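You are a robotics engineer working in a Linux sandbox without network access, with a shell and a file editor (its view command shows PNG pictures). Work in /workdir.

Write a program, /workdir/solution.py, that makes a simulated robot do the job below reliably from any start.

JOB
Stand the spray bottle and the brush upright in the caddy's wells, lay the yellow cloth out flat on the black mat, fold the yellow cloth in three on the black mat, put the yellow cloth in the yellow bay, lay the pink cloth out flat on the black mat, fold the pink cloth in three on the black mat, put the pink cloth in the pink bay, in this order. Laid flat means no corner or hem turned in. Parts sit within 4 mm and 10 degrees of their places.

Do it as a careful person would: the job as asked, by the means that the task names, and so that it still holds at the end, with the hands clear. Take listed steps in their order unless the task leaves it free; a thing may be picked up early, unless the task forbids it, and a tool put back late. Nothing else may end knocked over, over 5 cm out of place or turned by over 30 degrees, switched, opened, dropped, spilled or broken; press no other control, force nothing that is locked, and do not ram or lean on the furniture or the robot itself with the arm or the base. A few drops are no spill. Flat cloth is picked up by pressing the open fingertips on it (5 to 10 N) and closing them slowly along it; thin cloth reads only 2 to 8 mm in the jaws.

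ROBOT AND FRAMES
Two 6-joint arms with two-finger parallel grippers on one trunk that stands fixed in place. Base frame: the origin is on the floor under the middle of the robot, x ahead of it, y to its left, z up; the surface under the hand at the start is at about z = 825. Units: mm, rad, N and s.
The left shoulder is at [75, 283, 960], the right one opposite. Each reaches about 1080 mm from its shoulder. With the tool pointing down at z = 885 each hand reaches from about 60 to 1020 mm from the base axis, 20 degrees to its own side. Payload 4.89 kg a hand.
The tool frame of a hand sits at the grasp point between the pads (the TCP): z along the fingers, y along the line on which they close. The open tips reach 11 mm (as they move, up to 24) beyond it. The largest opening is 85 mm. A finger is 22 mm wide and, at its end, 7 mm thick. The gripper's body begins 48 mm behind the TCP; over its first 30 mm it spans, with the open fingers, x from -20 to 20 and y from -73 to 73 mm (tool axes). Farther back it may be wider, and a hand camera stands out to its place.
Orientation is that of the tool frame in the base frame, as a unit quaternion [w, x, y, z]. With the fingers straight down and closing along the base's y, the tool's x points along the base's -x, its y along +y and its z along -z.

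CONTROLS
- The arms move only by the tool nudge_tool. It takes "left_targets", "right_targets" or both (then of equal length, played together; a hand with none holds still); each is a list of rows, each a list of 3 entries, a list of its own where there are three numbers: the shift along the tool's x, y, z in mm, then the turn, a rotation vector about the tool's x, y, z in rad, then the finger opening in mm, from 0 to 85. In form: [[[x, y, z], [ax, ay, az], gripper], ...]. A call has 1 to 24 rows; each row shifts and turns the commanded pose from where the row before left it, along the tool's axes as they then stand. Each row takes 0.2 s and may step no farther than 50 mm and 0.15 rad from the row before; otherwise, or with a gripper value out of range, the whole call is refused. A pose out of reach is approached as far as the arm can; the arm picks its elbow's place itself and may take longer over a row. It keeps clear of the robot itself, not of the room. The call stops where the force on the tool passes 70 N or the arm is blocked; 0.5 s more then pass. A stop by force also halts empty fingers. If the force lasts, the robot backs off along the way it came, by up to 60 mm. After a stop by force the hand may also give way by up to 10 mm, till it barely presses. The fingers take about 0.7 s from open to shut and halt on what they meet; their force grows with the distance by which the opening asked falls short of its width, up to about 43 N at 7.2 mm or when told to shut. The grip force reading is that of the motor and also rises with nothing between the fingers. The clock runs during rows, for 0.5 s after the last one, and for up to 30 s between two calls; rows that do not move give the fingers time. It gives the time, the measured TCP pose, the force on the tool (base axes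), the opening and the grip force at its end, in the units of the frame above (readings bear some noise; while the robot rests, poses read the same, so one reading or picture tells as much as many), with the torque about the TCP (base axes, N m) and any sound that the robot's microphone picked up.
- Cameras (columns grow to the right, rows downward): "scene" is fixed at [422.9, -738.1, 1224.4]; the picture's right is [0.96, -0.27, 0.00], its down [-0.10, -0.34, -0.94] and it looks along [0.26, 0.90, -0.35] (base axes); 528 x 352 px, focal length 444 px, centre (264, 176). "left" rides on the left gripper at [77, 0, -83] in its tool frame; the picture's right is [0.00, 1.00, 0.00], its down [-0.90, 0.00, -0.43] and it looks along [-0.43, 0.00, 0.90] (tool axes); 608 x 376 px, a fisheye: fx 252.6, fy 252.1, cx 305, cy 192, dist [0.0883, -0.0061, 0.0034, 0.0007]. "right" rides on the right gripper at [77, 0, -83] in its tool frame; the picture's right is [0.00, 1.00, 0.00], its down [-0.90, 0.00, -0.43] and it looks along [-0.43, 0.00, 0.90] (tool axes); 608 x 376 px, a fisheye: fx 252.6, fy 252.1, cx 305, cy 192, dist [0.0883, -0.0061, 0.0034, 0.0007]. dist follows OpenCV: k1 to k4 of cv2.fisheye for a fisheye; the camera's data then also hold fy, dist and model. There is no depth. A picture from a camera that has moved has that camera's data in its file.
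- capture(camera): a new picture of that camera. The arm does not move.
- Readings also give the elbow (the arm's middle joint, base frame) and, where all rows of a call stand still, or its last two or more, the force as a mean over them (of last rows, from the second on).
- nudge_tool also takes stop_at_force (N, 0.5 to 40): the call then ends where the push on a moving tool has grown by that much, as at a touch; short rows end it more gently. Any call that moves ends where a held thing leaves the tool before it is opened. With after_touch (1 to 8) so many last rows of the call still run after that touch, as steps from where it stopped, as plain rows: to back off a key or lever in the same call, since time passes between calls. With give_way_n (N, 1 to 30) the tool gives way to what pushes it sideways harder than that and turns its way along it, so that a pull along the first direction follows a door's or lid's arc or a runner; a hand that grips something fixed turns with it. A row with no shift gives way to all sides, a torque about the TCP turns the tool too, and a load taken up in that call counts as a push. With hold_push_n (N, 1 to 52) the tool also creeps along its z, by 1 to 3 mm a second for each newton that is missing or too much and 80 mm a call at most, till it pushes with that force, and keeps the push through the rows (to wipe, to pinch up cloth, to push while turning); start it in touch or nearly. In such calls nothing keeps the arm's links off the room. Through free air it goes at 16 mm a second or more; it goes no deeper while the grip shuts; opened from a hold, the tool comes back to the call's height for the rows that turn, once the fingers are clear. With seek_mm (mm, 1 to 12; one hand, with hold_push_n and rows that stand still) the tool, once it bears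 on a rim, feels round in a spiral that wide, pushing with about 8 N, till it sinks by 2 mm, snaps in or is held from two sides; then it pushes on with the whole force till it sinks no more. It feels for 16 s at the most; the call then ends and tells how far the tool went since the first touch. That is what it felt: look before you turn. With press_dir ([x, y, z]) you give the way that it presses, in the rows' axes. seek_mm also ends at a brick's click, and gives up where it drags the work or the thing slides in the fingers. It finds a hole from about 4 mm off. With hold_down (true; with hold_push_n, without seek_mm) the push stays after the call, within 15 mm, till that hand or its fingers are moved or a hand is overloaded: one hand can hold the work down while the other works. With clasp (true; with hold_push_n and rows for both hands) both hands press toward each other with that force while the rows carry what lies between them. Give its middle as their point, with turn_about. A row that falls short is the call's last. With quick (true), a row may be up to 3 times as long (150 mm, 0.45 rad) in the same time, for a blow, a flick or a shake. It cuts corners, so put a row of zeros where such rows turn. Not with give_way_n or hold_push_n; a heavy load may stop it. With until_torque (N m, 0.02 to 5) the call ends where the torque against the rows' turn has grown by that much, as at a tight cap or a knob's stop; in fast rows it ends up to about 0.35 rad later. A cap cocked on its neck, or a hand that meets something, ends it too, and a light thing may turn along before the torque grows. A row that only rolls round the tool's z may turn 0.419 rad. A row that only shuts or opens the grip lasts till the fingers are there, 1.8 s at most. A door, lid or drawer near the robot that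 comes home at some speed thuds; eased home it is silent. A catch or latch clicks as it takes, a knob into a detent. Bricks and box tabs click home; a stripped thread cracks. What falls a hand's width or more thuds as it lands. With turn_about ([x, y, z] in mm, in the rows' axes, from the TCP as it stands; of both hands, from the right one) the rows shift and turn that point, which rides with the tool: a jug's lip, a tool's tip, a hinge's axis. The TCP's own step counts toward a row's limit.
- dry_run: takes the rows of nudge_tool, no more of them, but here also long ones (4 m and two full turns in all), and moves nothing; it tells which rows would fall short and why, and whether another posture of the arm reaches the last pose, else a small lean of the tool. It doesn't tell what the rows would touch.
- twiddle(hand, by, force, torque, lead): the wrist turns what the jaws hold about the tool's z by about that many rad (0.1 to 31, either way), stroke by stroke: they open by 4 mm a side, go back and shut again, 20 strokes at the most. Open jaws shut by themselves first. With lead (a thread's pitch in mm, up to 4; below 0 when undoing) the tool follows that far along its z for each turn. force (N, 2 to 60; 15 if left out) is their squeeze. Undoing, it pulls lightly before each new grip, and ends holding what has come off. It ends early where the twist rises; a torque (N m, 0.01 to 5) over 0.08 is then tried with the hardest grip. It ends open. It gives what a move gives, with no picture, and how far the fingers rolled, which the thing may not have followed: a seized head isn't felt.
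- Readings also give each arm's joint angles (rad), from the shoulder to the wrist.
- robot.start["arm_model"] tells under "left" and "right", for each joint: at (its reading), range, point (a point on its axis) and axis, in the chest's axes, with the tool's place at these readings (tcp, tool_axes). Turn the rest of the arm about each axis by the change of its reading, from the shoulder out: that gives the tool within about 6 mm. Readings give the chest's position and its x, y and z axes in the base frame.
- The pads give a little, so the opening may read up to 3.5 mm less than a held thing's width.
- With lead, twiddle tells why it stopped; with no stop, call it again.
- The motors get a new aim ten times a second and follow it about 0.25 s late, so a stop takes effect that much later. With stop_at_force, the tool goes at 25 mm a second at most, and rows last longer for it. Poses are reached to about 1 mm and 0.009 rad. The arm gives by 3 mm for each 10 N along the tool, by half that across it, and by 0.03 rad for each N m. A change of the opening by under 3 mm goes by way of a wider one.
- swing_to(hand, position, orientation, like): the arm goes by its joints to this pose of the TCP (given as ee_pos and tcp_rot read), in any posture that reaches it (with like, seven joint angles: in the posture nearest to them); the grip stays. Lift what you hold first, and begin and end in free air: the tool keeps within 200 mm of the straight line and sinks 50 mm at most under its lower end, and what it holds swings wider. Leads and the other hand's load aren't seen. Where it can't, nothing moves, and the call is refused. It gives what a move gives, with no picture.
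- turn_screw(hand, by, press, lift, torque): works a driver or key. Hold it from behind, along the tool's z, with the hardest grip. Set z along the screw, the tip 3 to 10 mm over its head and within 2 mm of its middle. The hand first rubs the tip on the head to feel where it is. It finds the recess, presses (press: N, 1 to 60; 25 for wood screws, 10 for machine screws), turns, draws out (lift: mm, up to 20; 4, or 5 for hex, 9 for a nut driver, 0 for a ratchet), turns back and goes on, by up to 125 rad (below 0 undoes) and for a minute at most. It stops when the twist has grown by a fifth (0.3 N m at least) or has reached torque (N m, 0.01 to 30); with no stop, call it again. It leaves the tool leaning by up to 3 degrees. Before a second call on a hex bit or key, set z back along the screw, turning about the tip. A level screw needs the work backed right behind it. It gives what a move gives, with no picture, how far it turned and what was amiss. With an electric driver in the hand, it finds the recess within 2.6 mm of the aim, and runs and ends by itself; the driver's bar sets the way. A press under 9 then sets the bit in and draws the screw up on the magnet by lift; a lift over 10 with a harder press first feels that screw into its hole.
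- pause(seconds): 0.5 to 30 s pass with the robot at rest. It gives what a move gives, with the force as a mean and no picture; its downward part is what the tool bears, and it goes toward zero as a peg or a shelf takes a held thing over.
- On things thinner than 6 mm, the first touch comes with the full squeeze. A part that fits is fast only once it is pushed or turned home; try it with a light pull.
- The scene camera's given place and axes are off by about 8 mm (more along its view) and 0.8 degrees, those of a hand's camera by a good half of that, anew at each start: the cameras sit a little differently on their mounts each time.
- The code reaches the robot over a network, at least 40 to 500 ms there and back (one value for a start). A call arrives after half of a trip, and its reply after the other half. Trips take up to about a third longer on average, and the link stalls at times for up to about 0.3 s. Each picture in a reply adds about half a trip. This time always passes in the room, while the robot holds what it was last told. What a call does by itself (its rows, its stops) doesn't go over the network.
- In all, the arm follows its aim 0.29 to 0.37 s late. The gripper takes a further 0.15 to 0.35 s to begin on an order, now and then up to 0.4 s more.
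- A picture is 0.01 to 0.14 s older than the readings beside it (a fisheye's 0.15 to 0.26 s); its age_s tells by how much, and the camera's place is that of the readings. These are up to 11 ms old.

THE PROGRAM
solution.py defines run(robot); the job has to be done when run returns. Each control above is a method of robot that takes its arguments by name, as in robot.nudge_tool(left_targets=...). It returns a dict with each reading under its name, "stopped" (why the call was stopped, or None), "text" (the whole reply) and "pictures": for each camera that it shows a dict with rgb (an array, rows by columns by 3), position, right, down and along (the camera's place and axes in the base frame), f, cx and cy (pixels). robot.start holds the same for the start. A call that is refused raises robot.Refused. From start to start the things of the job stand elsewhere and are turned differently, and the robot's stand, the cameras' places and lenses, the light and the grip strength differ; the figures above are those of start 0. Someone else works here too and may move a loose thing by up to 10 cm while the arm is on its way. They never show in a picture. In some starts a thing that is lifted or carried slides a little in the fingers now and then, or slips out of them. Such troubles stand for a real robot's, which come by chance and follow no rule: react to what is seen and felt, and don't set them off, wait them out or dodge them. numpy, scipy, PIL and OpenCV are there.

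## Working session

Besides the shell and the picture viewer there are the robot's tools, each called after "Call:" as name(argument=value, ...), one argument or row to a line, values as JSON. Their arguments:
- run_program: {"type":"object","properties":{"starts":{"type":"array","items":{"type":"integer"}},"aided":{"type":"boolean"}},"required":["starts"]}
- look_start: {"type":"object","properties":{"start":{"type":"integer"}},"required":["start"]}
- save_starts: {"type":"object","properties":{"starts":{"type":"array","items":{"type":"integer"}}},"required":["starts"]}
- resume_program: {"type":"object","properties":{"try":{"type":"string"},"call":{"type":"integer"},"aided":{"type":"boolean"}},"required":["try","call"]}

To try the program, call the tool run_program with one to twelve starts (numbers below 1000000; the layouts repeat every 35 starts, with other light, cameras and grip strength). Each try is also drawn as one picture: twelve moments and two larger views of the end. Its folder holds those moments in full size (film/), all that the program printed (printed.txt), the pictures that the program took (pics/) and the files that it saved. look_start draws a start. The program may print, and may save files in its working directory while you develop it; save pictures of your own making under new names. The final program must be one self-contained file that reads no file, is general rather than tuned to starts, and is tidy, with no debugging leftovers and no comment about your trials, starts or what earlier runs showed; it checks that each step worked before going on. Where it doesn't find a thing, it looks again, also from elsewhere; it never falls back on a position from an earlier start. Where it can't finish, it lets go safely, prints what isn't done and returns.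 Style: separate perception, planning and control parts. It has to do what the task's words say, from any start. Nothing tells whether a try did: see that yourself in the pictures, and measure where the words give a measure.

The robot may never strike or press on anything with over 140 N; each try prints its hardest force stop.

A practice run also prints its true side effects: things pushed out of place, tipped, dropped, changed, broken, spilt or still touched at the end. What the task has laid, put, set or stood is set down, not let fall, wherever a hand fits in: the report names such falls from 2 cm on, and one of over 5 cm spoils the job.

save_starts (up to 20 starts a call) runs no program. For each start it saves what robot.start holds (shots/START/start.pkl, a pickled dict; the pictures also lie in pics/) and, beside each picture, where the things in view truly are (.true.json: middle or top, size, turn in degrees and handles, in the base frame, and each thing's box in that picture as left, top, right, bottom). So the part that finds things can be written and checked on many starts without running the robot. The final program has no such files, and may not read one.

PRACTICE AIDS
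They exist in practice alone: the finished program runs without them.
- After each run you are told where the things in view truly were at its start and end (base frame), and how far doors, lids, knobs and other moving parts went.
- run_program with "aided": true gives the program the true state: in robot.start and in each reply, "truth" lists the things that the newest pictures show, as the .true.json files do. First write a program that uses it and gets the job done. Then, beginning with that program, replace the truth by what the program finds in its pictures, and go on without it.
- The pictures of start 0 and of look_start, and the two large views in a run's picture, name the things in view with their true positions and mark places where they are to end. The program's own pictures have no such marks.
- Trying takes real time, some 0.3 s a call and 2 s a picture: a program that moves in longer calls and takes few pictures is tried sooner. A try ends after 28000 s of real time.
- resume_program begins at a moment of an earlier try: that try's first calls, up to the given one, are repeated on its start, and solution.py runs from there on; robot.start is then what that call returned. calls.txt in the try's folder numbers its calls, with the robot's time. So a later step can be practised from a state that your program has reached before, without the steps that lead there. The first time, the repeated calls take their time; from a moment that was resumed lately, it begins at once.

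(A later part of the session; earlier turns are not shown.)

```bash
cd /workdir && cat src/52_cloth_job.py
```

```text
# ----------------------------------------------------------------------------
# The job: one cloth from its heap to its bay
# ----------------------------------------------------------------------------

MOST_LAYS, MOST_ROUNDS = 14, 4
SEARCH_PLACES = ((0.0, 290.0), (200.0, 310.0), (0.0, 0.0), (100.0, 400.0))
HEM_OPENING, HEM_INSET, HEM_MARGIN = 32.0, 16.0, 18.0
FIRST_FLAP, STRIP_WIDTH = 78.0, 84.0
SCOOP_OPENING, SCOOP_GAP, SCOOP_MARGIN, SCOOP_PUSH, STRIP_THICKNESS, THREE_LAYERS = 39.0, 4.0, 28.0, 7.0, 3.2, 2.3


class ClothJob:
    def __init__(self, scene, colour):
        self.scene, self.hands, self.mat, self.colour = scene, scene.hands, scene.mat, colour
        self.planner = Planner(scene.mat, scene.obstacles)
        self.work = ClothHands(scene.hands, self.planner)
        self.rng, self.last_seen = np.random.default_rng(VAR), None

    # Looking

    def _on_table(self, u, v):
        """Where cloth can lie outside the caddy, whose floors have the cloths' colours."""
        local = self.planner.obstacles.caddy.local(self.mat.world(np.stack([u, v], -1)))
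        return (u > -175) & (np.abs(local[..., :2]) > CADDY_SIZE / 2 + 1).any(-1)

    def _look(self, centre, looks):
        """The cloth's outline in a picture from above a place."""
        hand = RIGHT if centre[1] < 170 else LEFT
        centre = np.asarray(centre, float)
        goals = {hand: self.planner.view(hand, centre, looks if hand == RIGHT else (U,), self.hands.aim[hand].yaw)}
        if OTHER[hand] not in self.work.held:
            goals[OTHER[hand]] = self.work.parked(OTHER[hand])
        self.work.travel(goals)
        outline = find_cloth(self.hands.look(hand), self.mat, self.colour, self._on_table, centre)
        if outline: log('view', _n[0], 'area %.0f' % outline.area, 'hid %d' % outline.hidden.sum(), [(int(k.at[0]), int(k.at[1]), int(100 * k.trust)) for k in outline.corners if k.trust > 0.1])
        return outline

    def survey(self):
        """The cloth's whole outline, looked for where it was last and then everywhere."""
        for place in ([] if self.last_seen is None else [self.last_seen]) + list(SEARCH_PLACES):
            outline = self._look(place, (U, -U) if 80 < place[1] else (U, V, -U, -V))
            if outline is None:
                continue
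            if outline.hidden.sum() > 10 or norm(outline.centre - place) > 110:
                long_way = np.argmax(np.ptp(outline.points, axis=0))
                outline = self._look(outline.centre, ((V, -V), (U, -U))[long_way]) or outline
            self.last_seen = outline.centre
            return outline
        raise Failed(f"the {self.colour} cloth was not found")

    # Laying out

    def lay_flat(self):
        """Lays the cloth out, again and again, till it is seen to lie flat; gives its box."""
        vain = 0
        for _ in range(MOST_LAYS):
            box = Box(self.survey())
            if box.spread():
                box, vain = self._smooth(box), 0
            if box.flat() or DEBUG_enough(self, box):
                return box
            vain += 1
            self._lay_anew(box.outline, vain % 3 > 0)
        raise Failed(f"the {self.colour} cloth would not lie flat")

    def _lay_anew(self, outline, by_hem):
        """Takes the cloth by both ends of a hem, at once or one by one, and lays it out."""
        work = self.work
        lay = by_hem and self.planner.hem(outline, self.rng)
        if lay:
            log('HEM', [(p.at.round(), round(p.trust, 2)) for p in lay.pinches.values()], lay.lane.drag, kinds(lay))
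            self._take(lay.pinches)
        else:
            pinch = self.planner.single(outline, self.rng)
            if pinch is None:
                raise Failed(f"the {self.colour} cloth lies out of reach")
            log('ONE', pinch.at.round(), round(pinch.trust, 2), np.degrees(norm(pinch.lean)).round())
            work.travel({RIGHT: work.parked(RIGHT)})
            self._take({LEFT: pinch})
        for offset in deg([0, 50, -50]):
            if list(work.held) != [LEFT]:
                break
            work.travel({RIGHT: work.parked(RIGHT)})
            self.last_seen = np.array([0.0, 130.0])
            if not work.trail_out(self.planner.trail_turn(work.grip(LEFT), offset)[0]) or work.held[LEFT].trust < 0.45:
                break
            lay = self._take_second((0.0, 0.0), (V,), True)
            if lay and lay.lane is DIAGONAL_LANE:
                work.lay_out(lay)
                work.let_go([h for h in work.held if h == RIGHT])
                lay = LEFT in work.held and self._take_second((60.0, 0.0), (U, V), False)
        if len(work.held) == 2:
            work.lay_out(lay)
            self.last_seen = np.zeros(2)
        work.set_down()

    def _take(self, pinches):
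        """Pinches corners; a hand that comes up empty looks again and tries once more."""
        if self.work.pinch(pinches):
            return
        for hand in [h for h in pinches if h not in self.work.held]:
            old = pinches[hand]
            self.hands.move({hand: self.planner.pose(old, 70.0)._replace(grip=OPEN)})
            outline = find_cloth(self.hands.look(hand), self.mat, self.colour, self._on_table, old.at, 110)
            near = [c for c in (outline.corners if outline else []) if norm(c.at - old.at) < 50]
            corner = max(near, key=lambda c: c.trust, default=None)
            options = self.planner.corner_pinches(hand, corner, len(pinches) == 1) if corner else []
            options = [p for p in options if abs(p.yaw - old.yaw) < 0.5]
            log('RETRY', hand, corner and round(corner.trust, 2), len(options))
            if options:
                self.work.pinch({hand: old._replace(at=options[0].at + 3 * old.inward)})

    def _take_second(self, place, looks, may_be_opposite):
        """Takes another corner with the right hand while the left holds one; gives the lay for the two."""
        outline = self._look(place, looks)
        lay = outline and self.planner.second(outline, self.work.grip(LEFT), may_be_opposite)
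        if lay:
            log('DIAG' if lay.lane is DIAGONAL_LANE else 'SECOND', lay.pinches[RIGHT].at.round(), round(lay.pinches[RIGHT].trust, 2), 'd', round(norm(lay.pinches[RIGHT].at - lay.pinches[LEFT].at)), lay.lane.drag, kinds(lay), np.degrees(norm(lay.pinches[LEFT].lean)).round())
            self.hands.move({LEFT: Pose(lean=lay.pinches[LEFT].lean)})
            self._take({RIGHT: lay.pinches[RIGHT]})
        return lay if RIGHT in self.work.held else None

    def _smooth(self, box):
        """Rolls out the turned corners of a spread cloth and draws it square on the mat; gives its last box."""
        unrolled = []
        for attempt in range(7):
            DEBUG_box(self, box)
            blunt = box.blunt_corners()
            if box.flat() or not box.spread() or len(blunt) > 2 or attempt == 6 or any(unrolled.count(s) > 1 for s in blunt):
                break
            if blunt and (attempt or box.outline.area > 0.93 * CLOTH_SIDE ** 2):
                signs = min(blunt, key=unrolled.count)
                log('UNROLL', signs, box.creased_at(signs))
                moves = unrolling_moves(box, signs, box.creased_at(signs))
                unrolled.append(signs)
            else:
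                moves = (attempt % 2 and stretching_moves(box)) or smoothing_moves(box)
                log('SLIDE', [(h[0], at.round(), d.round()) for h, (at, d) in moves.items()])
            self.work.slide(moves)
            self.last_seen = np.zeros(2)
            box = Box(self.survey())
        return box

    # Folding

    def fold_in_three(self, box):
        """Folds both sides of the flat cloth over its middle; gives the strip's box, None if a fold went wrong."""
        work = self.work
        for side, floor, width in ((-1, 2.0, CLOTH_SIDE - FIRST_FLAP), (1, 4.0, STRIP_WIDTH)):
            across = -side * box.axes[0]
            rims = {h: Corner(box.hem_point(0, side, SIDE[h] * (box.size[1] / 2 - HEM_MARGIN)), across, 1.0) for h in HANDS}
            pinches = self.planner.pair(rims, HEM_INSET, HEM_OPENING)
            if pinches and not work.pinch(pinches):
                work.pinch({h: p._replace(at=p.at + 6 * across) for h, p in pinches.items() if h not in work.held})
            if len(work.held) < 2:
                work.undo_pinch(list(work.held))
                return None
            places = work.turn_over(box.point((side * (width - box.size[0] / 2), 0)), across, floor)
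            self.last_seen = box.point((-side * (box.size[0] - width) / 2, 0))
            if PEEK: DEBUG_folded(self, 'PLAIN', Box(self.survey()))
            work.comb({h: at - 16 * across for h, at in places.items()}, across, {h: p.yaw for h, p in pinches.items()}, floor)
            box = Box(self.survey())
            DEBUG_folded(self, 'FOLDED', box)
            if not box.folded_to(width) and not DEBUG_lenient(self):
                return None
        return box

    # Putting away

    def _bay(self):
        caddy = self.scene.obstacles.caddy
        return Frame(caddy.world(BAYS[self.colour]), caddy.yaw)

    def _scoop(self, box):
        """Takes the strip's near edge with all its layers: the outer fingers start on the mat beside it."""
        a, b = box.axes
        pinches = {}
        for hand in HANDS:
            rim = Corner(box.hem_point(0, -1, SIDE[hand] * (box.size[1] / 2 - SCOOP_MARGIN)), a, 1.0)
            options = self.planner.pinches(hand, rim, SCOOP_OPENING / 2 - SCOOP_GAP, SCOOP_OPENING)
            if not options:
                return False
            pinches[hand] = min(options, key=lambda p: SIDE[hand] * direction(p.yaw - self.mat.yaw) @ b)
        log('STRIP')
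        self.work.pinch(pinches, STRIP_THICKNESS)
        for h in HANDS: DEBUG_snap(self.hands, h, 'scoop')
        return min(self.hands.width(h) for h in HANDS) > THREE_LAYERS

    def _strip_in_bay(self):
        """Looks down on the bay; gives the strip that lies there, if any."""
        self.scene.measure_caddy(BAYS[self.colour] + 77 * U)
        strip = find_strip(self.scene.caddy_view, self._bay())
        log('INBAY', strip and (strip.centre.round(1), strip.size.round(), round(np.degrees(strip.angle), 1)), DEBUG_true(self, self._bay()))
        return strip

    def put_away(self, box):
        """Carries the strip to its bay. True if it is seen to lie there."""
        work = self.work
        self._strip_in_bay()
        for _ in range(3):
            if self._scoop(box):
                break
            work.undo_pinch(list(work.held), 4.0, 2.0)
            box = Box(self.survey())
            DEBUG_folded(self, 'AGAIN', box)
            if not box.folded_to(STRIP_WIDTH) and not DEBUG_lenient(self):
                return False
        else:
            return False
        bay = self._bay()
        places = {h: (work.where(h)[:2] - box.centre) @ box.axes.T - SIDE[h] * V - SCOOP_PUSH * U for h in HANDS}
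        work.carry_strip(bay, places, bay.yaw - self.mat.yaw - box.angle)
        work.bed_strip(bay, places)
        strip = self._strip_in_bay()
        strip = DEBUG_true_strip(self, strip)
        if strip and norm(strip.centre) > 2.5:
            log('NUDGE', strip)
            bay = self._bay()
            work.shift_strip(Frame(bay.world(strip.centre), bay.yaw + strip.angle), bay)
            strip = self._strip_in_bay()
        return True

    def do(self):
        for _ in range(MOST_ROUNDS):
            box = self.lay_flat(); say(self.hands, 'FLAT %s' % box.flat())
            box = self.fold_in_three(box)
            if box and self.put_away(box):
                return
        raise Failed(f"the {self.colour} cloth could not be folded and put in its bay")
```

```bash
cd /workdir && cat src/32_grips.py; cat dev/fake.py
```

```text
# ----------------------------------------------------------------------------
# Planning: where and how to pinch cloth (places and directions in the mat's frame)
# ----------------------------------------------------------------------------

CORNER_OPENING, CORNER_LIP, CORNER_MARGIN = 34.0, 7.0, 17.0
SURE = 0.58                     # trust from which a tip counts as a cut corner
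NEXT_CORNER = 215.0             # from the jaws, a hem's other end is nearer than this, the opposite corner farther
LEAST_GAP, LEAST_ROOM = 8.0, 6.0

# A pinch: its middle, the way from the outer finger to the inner one, the hand's yaw and lean,
# the opening that it starts with, the trust that it takes a corner, and that corner's bisector.
Pinch = namedtuple("Pinch", "at inward yaw lean opening trust bisector")

# A lane to lay cloth in: the way it is drawn, the left hand's side, the hands' way (pairs of distance along
# the lane and height), where the held corners end (middle between them, and half their distance), and its merit.
Lane = namedtuple("Lane", "drag left way middle half merit")
OVER_EDGE = ((TABLE_EDGE - 40, 265.0), (TABLE_EDGE - 40, 130.0), (TABLE_EDGE + 15, 70.0))
FROM_ABOVE = np.array([(0.0, 270.0), (30.0, 225.0), (100.0, 175.0), (175.0, 115.0)])
HALF = CLOTH_SIDE / 2
AWAY_LANES = (Lane(V, -U, OVER_EDGE, HALF * V, HALF, 30.0), Lane(U, V, OVER_EDGE, HALF * U, HALF, 30.0))
BACK_LANES = (Lane(-V, -U, FROM_ABOVE - (205, 0), -HALF * V, HALF, 10.0),
              Lane(-U, V, FROM_ABOVE - (145, 0), -HALF * U, HALF, 0.0))
DIAGONAL_LANE = Lane(-U, V, 0.85 * FROM_ABOVE - (135, 0), np.array([-100.0, 30.0]), np.sqrt(2) * HALF, 0.0)

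# How to lay cloth held at two corners: the lane and, for each hand, its pinch, its turn on the way and where it ends.
Lay = namedtuple("Lay", "lane pinches turns ends merit")


def pair_merit(a, b, distance):
    """How likely two tips with these trusts are to be the ends of one hem."""
    return a * b * np.interp(distance, [150, 190, 262, 290], [0, 1, 1, 0])


def from_tip(pinch):
    """The way from a corner's tip to the shut jaws, with the cloth laid flat."""
    aside = np.sqrt(2) * pinch.bisector - pinch.inward
    return (CORNER_LIP + CORNER_OPENING) * pinch.inward + CORNER_MARGIN * aside


class Planner:
    """Chooses poses on the mat that the arms reach and that keep clear of things and of each other."""

    def __init__(self, mat, obstacles):
        self.mat, self.obstacles = mat, obstacles

    def pose(self, pinch, h=0.0):
        """The pose with a pinch's open fingertips h over the mat."""
        rise = 11 * np.sin(norm(pinch.lean)) - tip_rise(pinch.opening)
        return Pose(self.mat.world(pinch.at, h + rise), pinch.yaw, pinch.opening, pinch.lean)

    def pinches(self, hand, rim, inset, opening, may_lean=False):
        """The pinches that close square to the rim at a point, the least rolled first."""
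        at = rim.at + inset * rim.inward
        above = self.mat.world(at, 60.0)
        across = self.mat.along(perp(rim.inward))[:2]
        lean = lean_to_reach(hand, above, across * np.sign(across @ outward(hand, above)))
        if norm(lean) > (deg(32) if may_lean else 0):
            return []
        yaws = self.mat.yaw + heading(rim.inward) + np.pi * (np.arange(-3, 3) + 0.5)
        options = [Pinch(at, rim.inward, yaw, lean, opening, rim.trust, rim.inward)
                   for yaw in sorted(yaws, key=lambda yaw: abs(yaw - arm_heading(hand, above)))
                   if in_roll_range(hand, above, yaw)]
        return [p for p in options if self.obstacles.room(hand, self.pose(p)) > LEAST_ROOM]

    def corner_pinches(self, hand, corner, may_lean=False):
        """The pinches that close along either hem of a corner, as cloth pleats best that way."""
        options = []
        for side, bend in zip((-1, 1), corner.bends):
            along, aside = turned(corner.inward, side * deg(45)), turned(corner.inward, -side * deg(45))
            rim = Corner(corner.at + CORNER_MARGIN * aside, along, corner.trust - 0.02 * min(bend, 4))
            options += [pinch._replace(bisector=corner.inward) for pinch in
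                        self.pinches(hand, rim, CORNER_LIP + CORNER_OPENING / 2, CORNER_OPENING, may_lean)]
        return options

    def single(self, outline, rng):
        """The left hand's pinch that most likely takes a corner; None if it reaches no rim."""
        options = []
        for corner in outline.corners:
            options += self.corner_pinches(LEFT, corner, True) if corner.trust > 0.25 else []
        rims = [outline.rim_point(i) for i in range(0, len(outline.points), 30) if not outline.hidden[i]]
        for rim in outline.corners + rims:
            options += self.pinches(LEFT, rim._replace(trust=0.0), 30.0, 40.0, True)

        def merit(pinch):
            facing = direction(pinch.yaw - self.mat.yaw) @ turned(pinch.bisector, deg(45))
            return (pinch.trust + norm(pinch.at - outline.centre) / 600 - norm(pinch.lean) / 3 + 0.04 * facing
                    - self.trail_turn(pinch)[1] + rng.uniform(0, 0.03))
        return max(options, key=merit, default=None)

    def trail_turn(self, pinch, offset=0.0):
        """The left hand's turn that lets the cloth trail behind its corner, and its cost."""
        best = heading(-V) - heading(pinch.bisector) + offset
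        turns = [(wrap(best) + k * np.pi, 0.3 * (k % 2)) for k in range(-2, 3)]
        return min(((turn, cost + 0.02 * abs(turn)) for turn, cost in turns
                    if all(in_roll_range(LEFT, self.mat.world((0, v)), pinch.yaw + turn) for v in (-110, 250))),
                   key=lambda option: option[1])

    def hem(self, outline, rng):
        """The best lay that starts with pinching two sure corners of one hem; None if there is none."""
        sure, options = [corner for corner in outline.corners if corner.trust > SURE], []
        for a, b in permutations(sure, 2):
            merit = pair_merit(a.trust, b.trust, norm(a.at - b.at))
            lay = merit > 0.25 and self.lay(self.corner_pinches(LEFT, a), self.corner_pinches(RIGHT, b))
            if lay:
                options.append((merit + lay.merit / 120 + rng.uniform(0, 0.15), lay))
        return max(options, key=lambda option: option[0], default=(0, None))[1]

    def second(self, outline, held, may_be_opposite):
        """The lay for the right hand taking the corner opposite the left hand's, or else the next one."""
        for opposite in (True, False)[not may_be_opposite:]:
            near, far = (NEXT_CORNER, 340.0) if opposite else (135.0, NEXT_CORNER + 30 * (not may_be_opposite))
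            for corner in sorted(outline.corners, key=lambda corner: -corner.trust):
                if corner.trust > SURE - 0.15 * opposite and near <= norm(corner.at - held.at) < far:
                    toward = self.mat.along(unit(corner.at - held.at))[:2]
                    leaning = [held._replace(lean=angle * toward) for angle in deg([0, 14, 28])]
                    lay = self.lay(leaning, self.corner_pinches(RIGHT, corner), opposite)
                    if lay:
                        return lay
        return None

    def lay(self, lefts, rights, diagonal=False):
        """Chooses among each hand's pinches and among the lanes that keep the cloth's upper face up."""
        options = []
        for left, right in product(lefts, rights):
            hem = left.at - right.at
            if abs(wrap(self.mat.yaw + heading(hem) - np.pi / 2)) < deg(100):
                lanes = AWAY_LANES if cross2(hem, left.bisector + right.bisector) > 0 else BACK_LANES
                options += [self._lay_in(lane, {LEFT: left, RIGHT: right}) for lane in ([DIAGONAL_LANE] if diagonal else lanes)]
        return max(filter(None, options), key=lambda lay: lay.merit, default=None)

    def _lay_in(self, lane, pinches):
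        """The lay with these pinches in a lane; None if the wrists or the room between the hands don't allow it."""
        left, right = pinches[LEFT], pinches[RIGHT]
        swing = wrap(heading(lane.left) - heading(left.at - right.at))
        inward = {h: -SIDE[h] * lane.left - lane.drag * (lane is not DIAGONAL_LANE) for h in HANDS}
        turns = {h: wrap(heading(inward[h]) - heading(pinches[h].bisector), swing) for h in HANDS}
        ends = {h: lane.middle + SIDE[h] * lane.half * lane.left + turned(from_tip(pinches[h]), turns[h]) for h in HANDS}
        places = {h: [self.mat.world(ends[h] - t * lane.drag) for t in (290, 0)] for h in HANDS}
        if not all(in_roll_range(h, p, pinches[h].yaw + turns[h]) for h in HANDS for p in places[h]):
            return None
        gaps = [gap_between(self.pose(left), self.pose(right, h)) for h in (0.0, 40.0)]
        for t in (0.0, 0.5, 1.0):
            gaps.append(gap_between(*(Pose(places[h][1], pinches[h].yaw + swing * (1 - t) + turns[h] * t, 0.0, UPRIGHT)
                                      for h in HANDS)))
        rolled = sum(abs(pinches[h].yaw - arm_heading(h, places[h][1])) for h in HANDS)
        across_hem = sum(abs(turned(pinches[h].inward, turns[h]) @ lane.drag) for h in HANDS)
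        merit = lane.merit + min(*gaps, 20.0) + 15 * across_hem - rolled - 4 * abs(swing) - 30 * norm(left.lean)
        return Lay(lane, pinches, turns, ends, merit) if min(gaps) > LEAST_GAP else None

    def pair(self, corners, inset, opening):
        """A pinch for each hand at its own place on the rim, with the most room between the hands."""
        options = [{LEFT: left, RIGHT: right} for left in self.pinches(LEFT, corners[LEFT], inset, opening)
                   for right in self.pinches(RIGHT, corners[RIGHT], inset, opening)]
        return max(options, key=lambda o: min(gap_between(self.pose(o[LEFT]), self.pose(o[RIGHT])), 60.0), default=None)

    def view(self, hand, centre, looks, yaw):
        """A pose from which a hand's camera sees the table round a place, looking along one of these ways."""
        height, ahead = (231.0, 45.0) if hand == RIGHT else (180.0, -10.0)
        poses = [Pose(self.mat.world(centre + ahead * look, height), self.mat.yaw + heading(look) + k * 2 * np.pi,
                      OPEN, UPRIGHT) for look in looks for k in (-1, 0, 1)]
        pose = min((p for p in poses if in_roll_range(hand, p.p, p.yaw)), key=lambda p: abs(p.yaw - yaw))
        while not reaches(hand, pose.p):
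            pose = pose._replace(p=pose.p - np.r_[10 * outward(hand, pose.p), 0.0])
        return pose

    def free_yaw(self, hand, places, yaw):
        """The yaw nearest to the given one at which shut fingers stand freely on these places."""
        def merit(turn):
            poses = [Pose(self.mat.world(at), yaw + turn, 0.0, UPRIGHT) for at in places]
            allowed = all(in_roll_range(hand, pose.p, pose.yaw) for pose in poses)
            return allowed, min(15.0, *(self.obstacles.room(hand, pose) for pose in poses)), -abs(turn)
        return yaw + max(deg(np.arange(-180, 181, 20.0)), key=merit)


def square_for(box):
    """The flat cloth's place nearest to a box that lies well within the mat: middle and axes."""
    angle = np.clip(box.angle, -deg(5), deg(5))
    play = MAT_SIDE / 2 - 14 - HALF * (np.cos(angle) + abs(np.sin(angle)))
    return np.clip(box.centre, -play, play), np.array([direction(angle), perp(direction(angle))])


def corner_moves(box):
    """For each corner of a box, the place to press and the shift that brings it to its place on the mat."""
    centre, axes = square_for(box)
    moves = {}
    for signs in BOX_CORNERS:
        tip, goal = box.tip(signs), centre + np.array(signs) * HALF @ axes
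        sharp = tip.trust > 0.3
        moves[signs] = (tip.at + (16 if sharp else 38) * box.inward(signs), goal - (tip.at if sharp else box.corner(signs)))
    return moves


def by_hand(moves, pair):
    right, left = sorted(pair, key=lambda signs: 1.1 * signs[1] - signs[0])
    return {LEFT: moves[left], RIGHT: moves[right]}


def smoothing_moves(box):
    """Which two corners to draw where: by hand, the place to press and its shift."""
    moves = corner_moves(box)
    pull = {signs: -shift @ box.inward(signs) for signs, (_, shift) in moves.items()}
    if norm(square_for(box)[0] - box.centre) > 16:
        return by_hand(moves, sorted(BOX_CORNERS, key=pull.get)[2:])
    diagonals = BOX_CORNERS[::2], BOX_CORNERS[1::2]
    return by_hand(moves, max(diagonals, key=lambda pair: sum(norm(moves[s][1]) + pull[s] for s in pair)))


def stretching_moves(box):
    """The moves that draw a wave out where the cloth is narrowest from hem to hem; None if it has none."""
    chords = [[box.hem_point(k, side, across) for side in (-1, 1)] for k in (0, 1) for across in range(-80, 81, 40)]
    low, high = min(chords, key=lambda ends: norm(ends[1] - ends[0]))
    short, out = CLOTH_SIDE - norm(high - low), unit(high - low)
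    if short < 4:
        return None
    ends = {tuple(side * out): (end - 14 * side * out, side * (short / 2 + 1) * out) for side, end in ((-1, low), (1, high))}
    return by_hand(ends, list(ends))


def unrolling_moves(box, signs, on_top):
    """The moves that roll a turned corner out: one on top is stroked outward, one beneath drawn inward."""
    moves, opposite = corner_moves(box), (-signs[0], -signs[1])
    depth, inward = box.missing(signs), box.inward(signs)
    start, length = (0.7 * depth + 6, -2 * depth - 12) if on_top else (8.0, 1.6 * depth + 12)
    moves[signs] = (box.corner(signs) + (depth + start) * inward, length * inward)
    moves[opposite] = (moves[opposite][0], np.zeros(2))
    return by_hand(moves, (signs, opposite))
"""Runs solution.py against a kinematic stand-in, with pictures redrawn from a flat drawing, to catch plain bugs."""
import sys, pickle, os, glob, json
exec(open('/workdir/solution.py').read())
class Fake:
    class Refused(Exception): pass
    def __init__(s, start, states):
        s.start = pickle.load(open('/workdir/shots/%d/start.pkl' % start, 'rb')); s.r = {k: v for k, v in s.start.items() if k != 'pictures'}
        s.p = {h: np.array(s.r[h + '_ee_pos'], float) for h in HANDS}; s.R = {h: Rotation.from_quat([0, 1, 0, 0]).as_matrix() for h in HANDS}
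        T = {t['name']: t for c in ('scene', 'left', 'right') for t in json.load(open(f'/workdir/shots/{start}/pics/000_{c}.true.json'))['things']}
        s.r['stopped'] = None; s.r['text'] = ''; s.calls = 0; s.states = states; s.M = Frame(T['black mat']['top'], deg(-45)); s.C = Frame(s.M.world((302, 27.6), 2), deg(-45))
        s.things = {th.name: [np.r_[T[n]['centre'][:2], 825.], UP.copy()] for th, n in ((BOTTLE, 'screen spray bottle'), (BRUSH, 'dusting brush'))}; s.held = None
        s.pinkat = s.M.local(T['pink cloth']['centre'])[:2]; s.worst = 99
        s.start = dict(s.start); s.start['pictures'] = {h: s.capture(h, s.start)['pictures'][h] for h in HANDS}
    def floor(s, p):
        for th in THINGS:
            if norm((s.C.world(th.well) - p)[:2]) < 2.5: return 829.
            if norm((s.C.world(th.well) - p)[:2]) < 25: return 853.5
        return 827. if np.abs(s.M.local(p)[:2]).max() < 153 else 825.
    def nudge_tool(s, **k):
        s.calls += 1; n = None; s.r['stopped'] = None
        if k.get('stop_at_force') == 1.2:
            m = int(max(1, (215 - norm(s.p[LEFT] - s.p[RIGHT])) / 6)); k = {x: v[:m] for x, v in k.items() if 'targets' in x}; s.r['stopped'] = 'as much as was asked'
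        for h in HANDS:
            rows = k.get(h + '_targets')
            if not rows: continue
            assert len(rows) <= 24 and n in (None, len(rows)); n = len(rows)
            for d, t, g in rows:
                assert norm(d) <= 50 and norm(t) <= 0.15 and 0 <= g <= 85, (d, t, g)
                s.p[h] = s.p[h] + s.R[h] @ d; s.R[h] = s.R[h] @ Rotation.from_rotvec(t).as_matrix()
                y, l = yaw_and_lean(s.R[h])
                tip = s.p[h] + 24 * s.R[h][:, 2]; st = norm(wrist(h, tip, l)[1] - SHOULDER[h])
                if st > 800: log('  !! REACH', h, s.M.local(tip).round(), round(st))
                if k.get('stop_at_force') == 1.2 and len([1 for x in HANDS if k.get(x + '_targets')]) == 2 and h == RIGHT and norm(s.p[LEFT] - s.p[RIGHT]) > 200: break
                for th in THINGS:
                    f, a = s.things[th.name]
                    if h == LEFT and s.held and s.held[0] is th:
                        f, a = s.things[th.name] = [s.p[h] + s.R[h] @ s.held[1], s.R[h] @ s.held[2]]
                        if g > th.width:
                            s.held = None
                            if f[2] > s.floor(f) + 15: s.things[th.name] = [np.r_[f[:2], s.floor(f) + th.width / 2], np.r_[direction(f[0]), 0]]
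                            else: s.things[th.name] = [np.r_[f[:2], s.floor(f)], UP.copy()]
                        elif k.get('stop_at_force') and f[2] < s.floor(f): s.r['stopped'] = 'as much as was asked'
                    elif h == LEFT and g < th.width and norm(np.cross(tip - f, a)) < 12 and 10 < (tip - f) @ a < th.length:
                        f = f - s.R[h][:, 1] * ((f - tip) @ s.R[h][:, 1]); s.held = (th, s.R[h].T @ (f - s.p[h]), s.R[h].T @ a)
                    else:
                        c, r = hand_balls(h, Pose(tip, y, g, l)); tc, tr = thing_balls(th, f, a)
                        gap = (norm(c[:, None] - tc) - r[:, None] - tr).min()
                        if gap < -3 and norm(np.cross(tip - f, a)) > 15: log('  !! HIT', h, th.name, round(gap), s.M.local(tip).round())
                if s.r['stopped'] and k.get('stop_at_force'): break
            x, y, z, w = Rotation.from_matrix(s.R[h]).as_quat()
            s.r[h + '_ee_pos'] = s.p[h].round(1).tolist(); s.r[h + '_tcp_rot'] = [w, x, y, z]
            s.r[h + '_gripper_width'] = s.held[0].width - 2 if s.held and h == LEFT else max(g, 2.5 if 'STRIP' not in open('log.txt').read().split('CLOTH')[-1] else 5.0)
        s.r['t'] += 0.2 * n + 0.5
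        return dict(s.r)
    def pause(s, seconds): return dict(s.r)
    def capture(s, camera, start=None):
        h = camera; pic = dict(s.start['pictures'][h]); R = s.R[h]
        pic.update(position=s.p[h] + R @ [77, 0, -83], right=R @ [0, 1, 0], down=R @ unit([-0.9, 0, -0.43]), along=R @ unit([-0.43, 0, 0.9]))
        v = View(pic, h, 85); px = np.stack(np.meshgrid(np.arange(608), np.arange(376)), -1)
        ray = v.ray(px); on = lambda F, hh: F.local(v.place + ray * (F.origin[2] + hh - v.place[2]) / ray[..., 2:])[..., :2]
        q = on(s.M, 0); img = np.full((376, 608, 3), 200, np.uint8); img[(np.abs(q) < 153).all(-1)] = 55
        RGB = {'yellow': (190, 150, 30), 'pink': (190, 90, 130)}
        c0, c1, c2 = on(s.C, 0), on(s.C, 22), on(s.C, 24.5)
        for name, b in BAYS.items(): img[(np.abs(c0 - b) < BAY_SIZE / 2).all(-1) & (np.abs(c1 - b) < BAY_SIZE / 2).all(-1)] = RGB[name]
        for th in THINGS: img[norm(c2 - th.well) < th.bore / 2] = 110
        for name, poly in s.states(s).items():
            top = np.zeros((2400, 2400), np.uint8); cv2.fillPoly(top, [np.int32(np.array(poly, float) * 2 + 1000)], 1)
            i = np.clip(q * 2 + 1000, 0, 2399).astype(int); img[top[i[..., 1], i[..., 0]] > 0] = RGB[name] if s.M.local(s.C.origin)[0] - 122 > np.mean(poly, 0)[0] or np.mean(poly, 0)[1] > 200 else np.array(RGB[name]) * 1.15
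        for th in sorted(THINGS, key=lambda th: -norm(s.things[th.name][0] - v.place)):
            f, a = s.things[th.name]; ac = unit(np.cross(a, [.6, 0, .8])); ring = direction(np.arange(0, 6.28, .2)).T @ np.array([ac, np.cross(a, ac)])
            for lo, hi, r, sh in sorted(th.parts, key=lambda p: -abs((p[0] + p[1]) / 2 - (v.place - f) @ a)):
                pts = v.project(np.concatenate([f + e * a + r * ring for e in (lo, hi)]))
                cv2.fillConvexPoly(img, cv2.convexHull(np.int32(pts * 16)), {BLUE: (40, 80, 160), DARK: (35, 35, 35), PALE: (190, 190, 190)}[sh], cv2.LINE_AA, 4)
        pic['rgb'] = cv2.GaussianBlur(img, (0, 0), 0.7); return {'pictures': {h: pic}}
def states(s):
    parts = (open('log.txt').read() if os.path.exists('log.txt') else '').split('CLOTH')[1:] + ['', '']
    def one(t, heap, bay):
        if t.count(' over') > 0: return np.array([(-41, -123), (41, -123), (41, 123), (-41, 123)]) + (302, 27.6) + BAYS[bay]
        if t.count(' flipped') == 2: return [(-42, -123), (42, -123), (42, 123), (-42, 123)]
        if t.count(' flipped') == 1: return np.array([(-41, -123), (123, -123), (123, 123), (-41, 123)]) * (-1 if 'SIDE 1' in t else 1, 1)
        if t.count('taut') > 2 and t.count('UNROLL') > 2: return [(-123, -123), (123, -123), (123, 123), (-123, 123)]
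        if t.count('taut') > 1: return [(-123, -123), (100, -123), (123, -100), (123, 123), (-123, 123)]
        if 'taut' in t: return [(-100, 190), (-100, -130), (74, 30)]
        if 'trailed' in t: return [(-10, 275), (-60, 130), (-60, 60), (0, 0), (60, 60), (60, 130)]
        return heap
    heap = np.array([(-103, 268), (-50, 235), (50, 235), (70, 330), (-75, 320)])
    return {'yellow': one(parts[0], heap, 'yellow'), 'pink': one(parts[1], heap - (0, 290) + s.pinkat, 'pink')}
if __name__ == '__main__':
    d = '/tmp/f%s' % sys.argv[1]; os.makedirs(d, exist_ok=True); os.chdir(d); os.system('rm -f *; touch log.txt')
    f = Fake(int(sys.argv[1]), states)
    if len(sys.argv) > 2: variant = lambda r: int(sys.argv[2])
    run(f); print(sys.argv[1:], 'calls', f.calls, 't', round(f.r['t']), [(f.C.local(p).round(1)) for p, a in f.things.values()], [l.strip() for l in open('log.txt') if '!!' in l or 'FAIL' in l][:4])
```

View /workdir/start0/pics/000_scene.png

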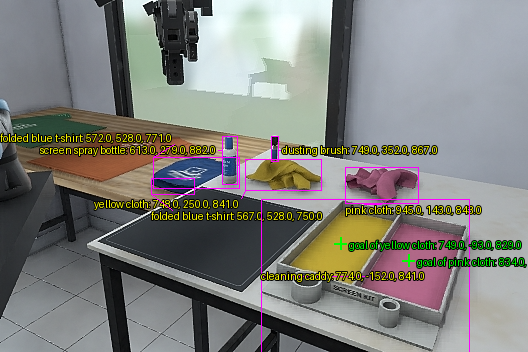

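```bash
cd /workdir && ls runs | tail -30; ls runs/019_start1126 | head -80; cat runs/019_start1126/log.txt | head -80 | cut -c1-200
```

```text
017_start1063
017_start1066
017_start1069
017_start1073
017_start1078
017_start1083
018_start1089
018_start1093
018_start1095
018_start1099
018_start1100
018_start1102
018_start1111
018_start1112
018_start1114
018_start1115
018_start1116
018_start1119
019_start1120
019_start1121
019_start1123
019_start1126
019_start1129
019_start1131
019_start1133
019_start1137
019_start1140
019_start1142
019_start1148
019_start1152
calls.txt
film
film.png
follow.txt
log.txt
pics
printed.txt
solution.py
top_01.jpg
top_02.jpg
top_03.jpg
top_04.jpg
top_05.jpg
top_06.jpg
CAL [540.86, 41.26, 827.0] , -44.976 , [[2.76706, 0.85236, -2.97572, -0.01168, 0.00045, -0.00403], [-2.07929, -0.23697, -9.05432, -0.00419, 0.0058, 0.0103]] # 0.0742047244379142
cal t 21.0 wall 56
   caddyfit grow -0.42 {'p-10': (0.6, 52), 'p0-1': (-0.2, 20), 'p01': (-0.2, 20), 'p10': (0.2, 53), 'y-10': (-0.2, 53), 'y0-1': (-0.4, 20), 'y01': (-0.4, 20), 'y10': (-0.1, 53)}
CADDY [ 773.7 -152.7  829. ] -44.94
   inwell spray bottle [0. 0.] 0.0
   wellfit spray bottle [ -59.43 -144.67   17.98] 36
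   spot spray bottle (array([648.4, 224.6, 825. ]), array([0., 0., 1.]), np.float32(0.67))
   spot brush (array([602.8, 289.2, 825. ]), array([0., 0., 1.]), np.float32(0.55))
PICK spray bottle [648.4 224.6 825. ] [  0.  10. -40.]
   near [648.4 225.1 825. ] 0.77
   near [648.7 225.1 825. ] 0.81
 shut t 53.8 l w33.4 wall 117
   ahead -0.2 [648.7 225.1 825. ]
 carried t 59.5 l w33.4 wall 128
   miss [ 0.3 -0.4  0.1]
   lowered [0.2 0.2 3.3] [ 0.  -0.3  1.3] stopped in row 20 (left hand): the force on the tool changed by as much as was asked; the commanded pose now lies on the row's line, as far along as the tool 
   sunk [0.2 0.2 3.3] [0.5 0.  0.3]
   caddyfit grow -0.66 {'p-10': (0.9, 51), 'p0-1': (-0.1, 19), 'p01': (-0.1, 20), 'p10': (0.1, 53), 'y-10': (-0.2, 53), 'y0-1': (-0.4, 20), 'y01': (-0.3, 20), 'y10': (0.0, 53)}
CADDY [ 774.  -153.2  829. ] -45.01
   inwell spray bottle [1.  0.5] 0.56
DONE spray bottle t 77.4 wall 165
   caddyfit grow -0.51 {'p-10': (0.7, 52), 'p0-1': (-0.1, 20), 'p01': (-0.2, 20), 'p10': (0.4, 53), 'y-10': (-0.3, 53), 'y0-1': (-0.3, 20), 'y01': (-0.3, 20), 'y10': (-0.1, 53)}
CADDY [ 773.9 -152.9  829. ] -45.01
   inwell brush [0. 0.] 0.0
   wellfit brush [  60.6  -145.12    8.61] 34
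   spot spray bottle (array([614.9, 318.9, 825. ]), array([0., 0., 1.]), np.float32(0.1))
   spot brush (array([602.9, 288.2, 825. ]), array([0., 0., 1.]), np.float32(0.58))
PICK brush [602.9 288.2 825. ] [-30. 100. 100.]
   near [602.9 287.7 825. ] 0.73
   near [603.  288.3 825. ] 0.88
 shut t 104.4 l w15.8 wall 228
   ahead 1.5 [602.8 288.  825. ]
 carried t 111.9 l w15.8 wall 251
   miss [ 0.4 -0.4  0.8]
   lowered [-0.4 -0.4 30.3] [ 1.4 -1.4  1.9] stopped in row 8 (left hand): the force on the tool changed by as much as was asked; the commanded pose now lies on the row's line, as far along as the too
   pushed {} [-0.3 -0.4 30. ] [ 1.4 -3.4  4. ]
  !! SHORT stopped in row 4 (left hand): it sank and bears again, or is held from two sides; the commanded pose is now the measured one ('left', array([ 715., -304.,  894.]), 100, array([ 716.  , -305
stopped in row 4 (left hand): it sank and bears again, or is held from two sides; the commanded pose is now the measured one
   pushed {'seek_mm': 4.0} [ 0.8 -1.7 16. ] [0.3 0.3 0.8]
   sunk [ 1.1 -1.7 15.4] [ 0.4 -0.6  0.2]
 carried t 135.0 l w16.0 wall 320
   miss [-0.8  1.3 -0.1]
   lowered [-0.1  0.  22.4] [ 0.6  0.1 -0.6] stopped in row 5 (left hand): the force on the tool changed by as much as was asked; the commanded pose now lies on the row's line, as far along as the too
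   caddyfit grow -0.15 {'p-10': (-0.2, 47), 'p0-1': (-1.0, 9), 'p01': (-0.4, 20), 'p10': (-0.3, 53), 'y-10': (1.1, 33), 'y01': (0.1, 20), 'y10': (0.5, 44)}
CADDY [754.7 -30.4 829. ] -98.45
   inwell brush [0. 0.] 0.0
   spot spray bottle (array([667.5,  38. , 844. ]), array([-0.99, -0.16,  0.  ]), np.float32(0.38))
   spot brush (array([569.5,  40.7, 827. ]), array([0., 0., 1.]), np.float32(0.62))
PICK brush [569.5  40.7 827. ] [-30. -10. -10.]
   near [569.   40.2 827. ] 0.73
   near [570.1  39.7 827. ] 0.89
   caddyfit grow -0.32 {'p-10': (0.2, 46), 'p0-1': (-0.2, 20), 'p01': (-0.5, 15), 'p10': (-0.2, 53), 'y-10': (-0.0, 53), 'y0-1': (0.0, 20), 'y01': (0.2, 16), 'y10': (0.3, 51)}
CADDY [754.9 -30.6 829. ] -98.44
   inwell brush [14. 18.] 0.58
   wellfit brush [  61.14 -144.74    8.81] 36
PICK brush [602.7 -69.8 829. ] [-30. -10. -10.]
  !! GAP 2 t 177.9
  !! SHORT None ('left', array([564., -63., 967.]), -10, array([547.28, -66.52, 967.  ]), -10) .0001, 0.0, 1.0]]
   near [602.7 -69.8 829. ] 0.0
   caddyfit grow -0.33 {'p-10': (0.1, 47), 'p0-1': (-0.2, 20), 'p01': (-0.4, 16), 'p10': (-0.2, 53), 'y-10': (-0.0, 53), 'y0-1': (0.1, 20), 'y01': (0.3, 17), 'y10': (0.2, 52)}
CADDY [754.1 -30.1 829. ] -98.4
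   inwell brush [15. 18.] 0.57
   wellfit brush [  61.21 -144.43    8.58] 36
PICK brush [602.3 -69.6 829. ] [-30. -10. -10.]
  !! GAP 6 t 187.9
   near [602.3 -69.6 829. ] 0.0
   caddyfit grow -0.24 {'p-10': (0.0, 46), 'p0-1': (-0.1, 20), 'p01': (-0.3, 16), 'p10': (-0.2, 53), 'y-10': (-0.0, 53), 'y0-1': (0.1, 20), 'y01': (0.5, 16), 'y10': (0.2, 51)}
CADDY [754.6 -30.5 829. ] -98.44
   inwell brush [14.  18.5] 0.6
   wellfit brush [  61.42 -144.66    8.94] 36
PICK brush [602.5 -70.  829. ] [-30. -10. -10.]
  !! GAP 3 t 198.6
   near [602.5 -70.  829. ] 0.0
   caddyfit grow -0.24 {'p-10': (0.0, 46), 'p0-1': (-0.0, 20), 'p01': (-0.2, 16), 'p10': (-0.2, 53), 'y-10': (-0.0, 53), 'y0-1': (0.1, 20), 'y01': (0.3, 16), 'y10': (0.2, 51)}
CADDY [754.5 -30.3 829. ] -98.42
   inwell brush [14.5 18.5] 0.57
   wellfit brush [  61.27 -144.75    8.66] 36
PICK brush [602.3 -69.7 829. ] [-30. -10. -10.]
  !! GAP 3 t 209.3
   near [602.3 -69.7 829. ] 0.0
```

```bash
cd /workdir && for r in 018_start1115 018_start1119 019_start1137; do echo == $r; grep -v caddyfit runs/$r/log.txt | head -42 | cut -c1-190; cat runs/$r/printed.txt | tail -5 | cut -c1-600; done
```

```text
== 018_start1115
CAL [541.8, 42.92, 827.0] , -44.924 , [[-2.44376, 2.6954, -7.66313, 0.00248, -0.00266, 0.00319], [6.52365, -0.57926, -3.88649, -0.0052, -0.00345, 0.00361]] # 0.09328036076177426
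cal t 21.9 wall 53
CADDY [ 775.4 -151.4  829. ] -44.94
   inwell spray bottle [0. 0.] 0.0
   wellfit spray bottle [ -59.78 -144.96   17.74] 36
   spot spray bottle (array([623.3, 248.6, 825. ]), array([0., 0., 1.]), np.float32(0.6))
   spot brush (array([667.9, 218.7, 825. ]), array([0., 0., 1.]), np.float32(0.61))
PICK spray bottle [623.3 248.6 825. ] [  0. -30. -40.]
   near [623.8 249.1 825. ] 0.72
   near [623.7 250.1 825. ] 0.73
 shut t 51.2 l w33.2 wall 107
   ahead -0.8 [623.7 249.7 825. ]
 carried t 57.4 l w19.3 wall 118
CADDY [ 775.4 -151.3  829. ] -45.04
   inwell spray bottle [3. 4.] 0.2
   wellfit spray bottle [ -60.24 -144.72   19.23] 23
   spot spray bottle (array([658.5, 262.4, 825. ]), array([0., 0., 1.]), np.float32(0.15))
   spot brush (array([668.2, 218. , 825. ]), array([0., 0., 1.]), np.float32(0.68))
   spot spray bottle (array([624. , 229.9, 825. ]), array([0., 0., 1.]), np.float32(0.16))
   spot brush (array([667.8, 218.3, 825. ]), array([0., 0., 1.]), np.float32(0.71))
   spot spray bottle (array([ 560.1, -145.2,  846. ]), array([ 0.52, -0.86,  0.  ]), np.float32(0.67))
   spot brush (array([668.4, 217.3, 825. ]), array([0., 0., 1.]), np.float32(0.73))
HANDY spray bottle [ 560. -145.  846.] [ 0.52 -0.86  0.  ]
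   near [ 563.5 -148.8  846. ] 0.69
   near [ 558.8 -143.4  846. ] 0.62
CADDY [ 774.7 -150.2  829. ] -45.41
   inwell spray bottle [3.5 2.5] 0.19
   wellfit spray bottle [ -60.   -145.12   18.04] 22
   spot spray bottle (array([658.2, 262.9, 825. ]), array([0., 0., 1.]), np.float32(0.15))
   spot brush (array([667.8, 217.6, 825. ]), array([0., 0., 1.]), np.float32(0.68))
   spot spray bottle (array([626.7, 232.1, 825. ]), array([0., 0., 1.]), np.float32(0.15))
   spot brush (array([667.8, 219.2, 825. ]), array([0., 0., 1.]), np.float32(0.71))
   spot spray bottle (array([ 561.2, -144. ,  846. ]), array([ 0.53, -0.85,  0.  ]), np.float32(0.67))
   spot brush (array([668.6, 217.3, 825. ]), array([0., 0., 1.]), np.float32(0.72))
HANDY spray bottle [ 561. -144.  846.] [ 0.53 -0.85  0.  ]
   near [ 564.3 -146.1  846. ] 0.68
   near [ 559.2 -140.6  846. ] 0.63
CADDY [ 774.4 -149.   829. ] -45.55
   inwell spray bottle [5. 7.] 0.17
   wellfit spray bottle [ -59.9  -145.09   17.97] 23
   spot spray bottle (array([659.4, 262.3, 825. ]), array([0., 0., 1.]), np.float32(0.15))
   spot brush (array([668.6, 217.9, 825. ]), array([0., 0., 1.]), np.float32(0.68))
== 018_start1119
CAL [540.62, 41.22, 827.0] , -45.053 , [[1.64534, -1.55423, 10.80561, -0.00813, 6e-05, -0.0102], [1.4196, 0.70697, -6.39649, -0.00686, 0.01435, 0.00421]] # 0.09549251800164765
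cal t 20.4 wall 55
CADDY [ 773.3 -152.9  829. ] -44.97
   inwell spray bottle [0. 0.] 0.0
   wellfit spray bottle [ -59.88 -144.91   17.82] 36
   spot spray bottle (array([630.3, 252.4, 825. ]), array([0., 0., 1.]), np.float32(0.6))
   spot brush (array([719.4, 350.5, 825. ]), array([0., 0., 1.]), np.float32(0.52))
   spot spray bottle (array([629.3, 251.1, 825. ]), array([0., 0., 1.]), np.float32(0.59))
   spot brush (array([719.7, 349.8, 825. ]), array([0., 0., 1.]), np.float32(0.78))
PICK spray bottle [629.3 251.1 825. ] [  0. -20. -40.]
   near [629.8 251.6 825. ] 0.77
   near [629.8 251.9 825. ] 0.79
 shut t 53.3 l w34.1 wall 115
   ahead 3.6 [629.8 251.8 825. ]
 carried t 58.6 l w34.1 wall 124
   miss [ 1.  -0.1 -1. ]
   lowered [-0.8 -0.4 28.9] [ 0.2 -0.1 -0.6] stopped in row 8 (left hand): the force on the tool changed by as much as was asked; the commanded pose now lies on the row's line, as far along 
   pushed {} [-0.4  0.7 13.1] [ 2.   1.  -0.6]
   sunk [-0.8  1.   3. ] [3.6 0.6 2. ]
CADDY [ 773.2 -153.   829. ] -45.04
   inwell spray bottle [-0.5  0.5] 0.58
DONE spray bottle t 77.1 wall 149
CADDY [ 772.8 -153.1  829. ] -45.08
   inwell brush [0. 0.] 0.0
   wellfit brush [  60.2  -145.23    8.55] 36
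   spot spray bottle (array([687.9, 358.1, 825. ]), array([0., 0., 1.]), np.float32(0.08))
   spot brush (array([719. , 351.4, 825. ]), array([0., 0., 1.]), np.float32(0.52))
   spot spray bottle (array([666.8, 325.2, 825. ]), array([0., 0., 1.]), np.float32(0.18))
   spot brush (array([719.8, 349.7, 825. ]), array([0., 0., 1.]), np.float32(0.77))
PICK brush [719.8 349.7 825. ] [-30. 100. 100.]
   near [719.8 350.2 825. ] 0.66
   near [720.2 350.5 825. ] 0.89
 shut t 106.2 l w15.8 wall 201
   ahead 1.4 [720.2 350.6 825. ]
  !! SHORT stopped in row 24 (left hand): the held thing left the tool; the commanded pose is now the measured one ('left', array([ 715., -159.,  931.]), 100, array([ 715.4 , -159.63,  934.9
stopped in row 24 (left hand): the held thing left the tool; the commanded pose is now the measured one
 carried t 112.7 l w0.0 wall 210
CADDY [ 773.4 -153.   829. ] -45.02
   inwell brush [0. 0.] 0.0
   wellfit brush [  60.45 -145.74    8.55] 36
   spot spray bottle None
   spot brush None
== 019_start1137
CAL [541.02, 41.69, 827.0] , -45.045 , [[1.53343, 0.54457, -7.67918, -0.00793, -0.00503, -0.00573], [-0.54566, 4.37422, 7.03138, -0.00942, 0.00835, 0.00989]] # 0.1108951763221673
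cal t 19.1 wall 50
CADDY [ 773.9 -151.9  829. ] -44.99
   inwell spray bottle [0. 0.] 0.0
   wellfit spray bottle [ -59.8  -144.47   17.88] 36
   spot spray bottle (array([598.5, 264.6, 825. ]), array([0., 0., 1.]), np.float32(0.47))
   spot brush (array([585.4, 231.7, 825. ]), array([0., 0., 1.]), np.float32(0.53))
   spot spray bottle (array([598.2, 263.4, 825. ]), array([0., 0., 1.]), np.float32(0.58))
   spot brush (array([716.5, 350.6, 825. ]), array([0., 0., 1.]), np.float32(0.79))
PICK spray bottle [598.2 263.4 825. ] [  0. -40. -40.]
   near [598.7 264.4 825. ] 0.74
   near [598.8 265.1 825. ] 0.71
 shut t 50.8 l w33.9 wall 124
   ahead -0.6 [598.9 264.9 825. ]
 carried t 55.9 l w33.9 wall 134
   miss [0.6 0.6 0.9]
   lowered [ 0.1 -0.2 -0.5] [-0.7  0.  -0.1] stopped in row 22 (left hand): the force on the tool changed by as much as was asked; the commanded pose now lies on the row's line, as far along
CADDY [ 774.  -151.8  829. ] -45.03
   inwell spray bottle [1.5 0. ] 0.59
DONE spray bottle t 71.0 wall 163
CADDY [ 774.1 -152.   829. ] -45.05
   inwell brush [0. 0.] 0.0
   wellfit brush [  60.25 -144.98    8.5 ] 36
   spot spray bottle (array([687., 360., 825.]), array([0., 0., 1.]), np.float32(0.08))
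   spot brush (array([716.6, 351.6, 825. ]), array([0., 0., 1.]), np.float32(0.53))
   spot spray bottle (array([665.7, 327.7, 825. ]), array([0., 0., 1.]), np.float32(0.19))
   spot brush (array([716.7, 350.7, 825. ]), array([0., 0., 1.]), np.float32(0.79))
PICK brush [716.7 350.7 825. ] [-30. 100. 100.]
   near [716.7 351.2 825. ] 0.65
   near [715.7 351.2 825. ] 0.85
 shut t 97.0 l w15.6 wall 231
   ahead 1.9 [716.  351.2 825. ]
  !! SHORT stopped in row 24 (left hand): the held thing left the tool; the commanded pose is now the measured one ('left', array([ 715., -159.,  931.]), 100, array([ 715.04, -156.67,  930.4
heard: thud, thud
stopped in row 24 (left hand): the held thing left the tool; the commanded pose is now the measured one
 carried t 103.7 l w0.0 wall 247
CADDY [ 774.1 -151.6  829. ] -45.04
   inwell brush [0. 0.] 0.0
   wellfit brush [  60.37 -145.22    8.61] 34
   spot spray bottle None
   spot brush None
   spot spray bottle None
```

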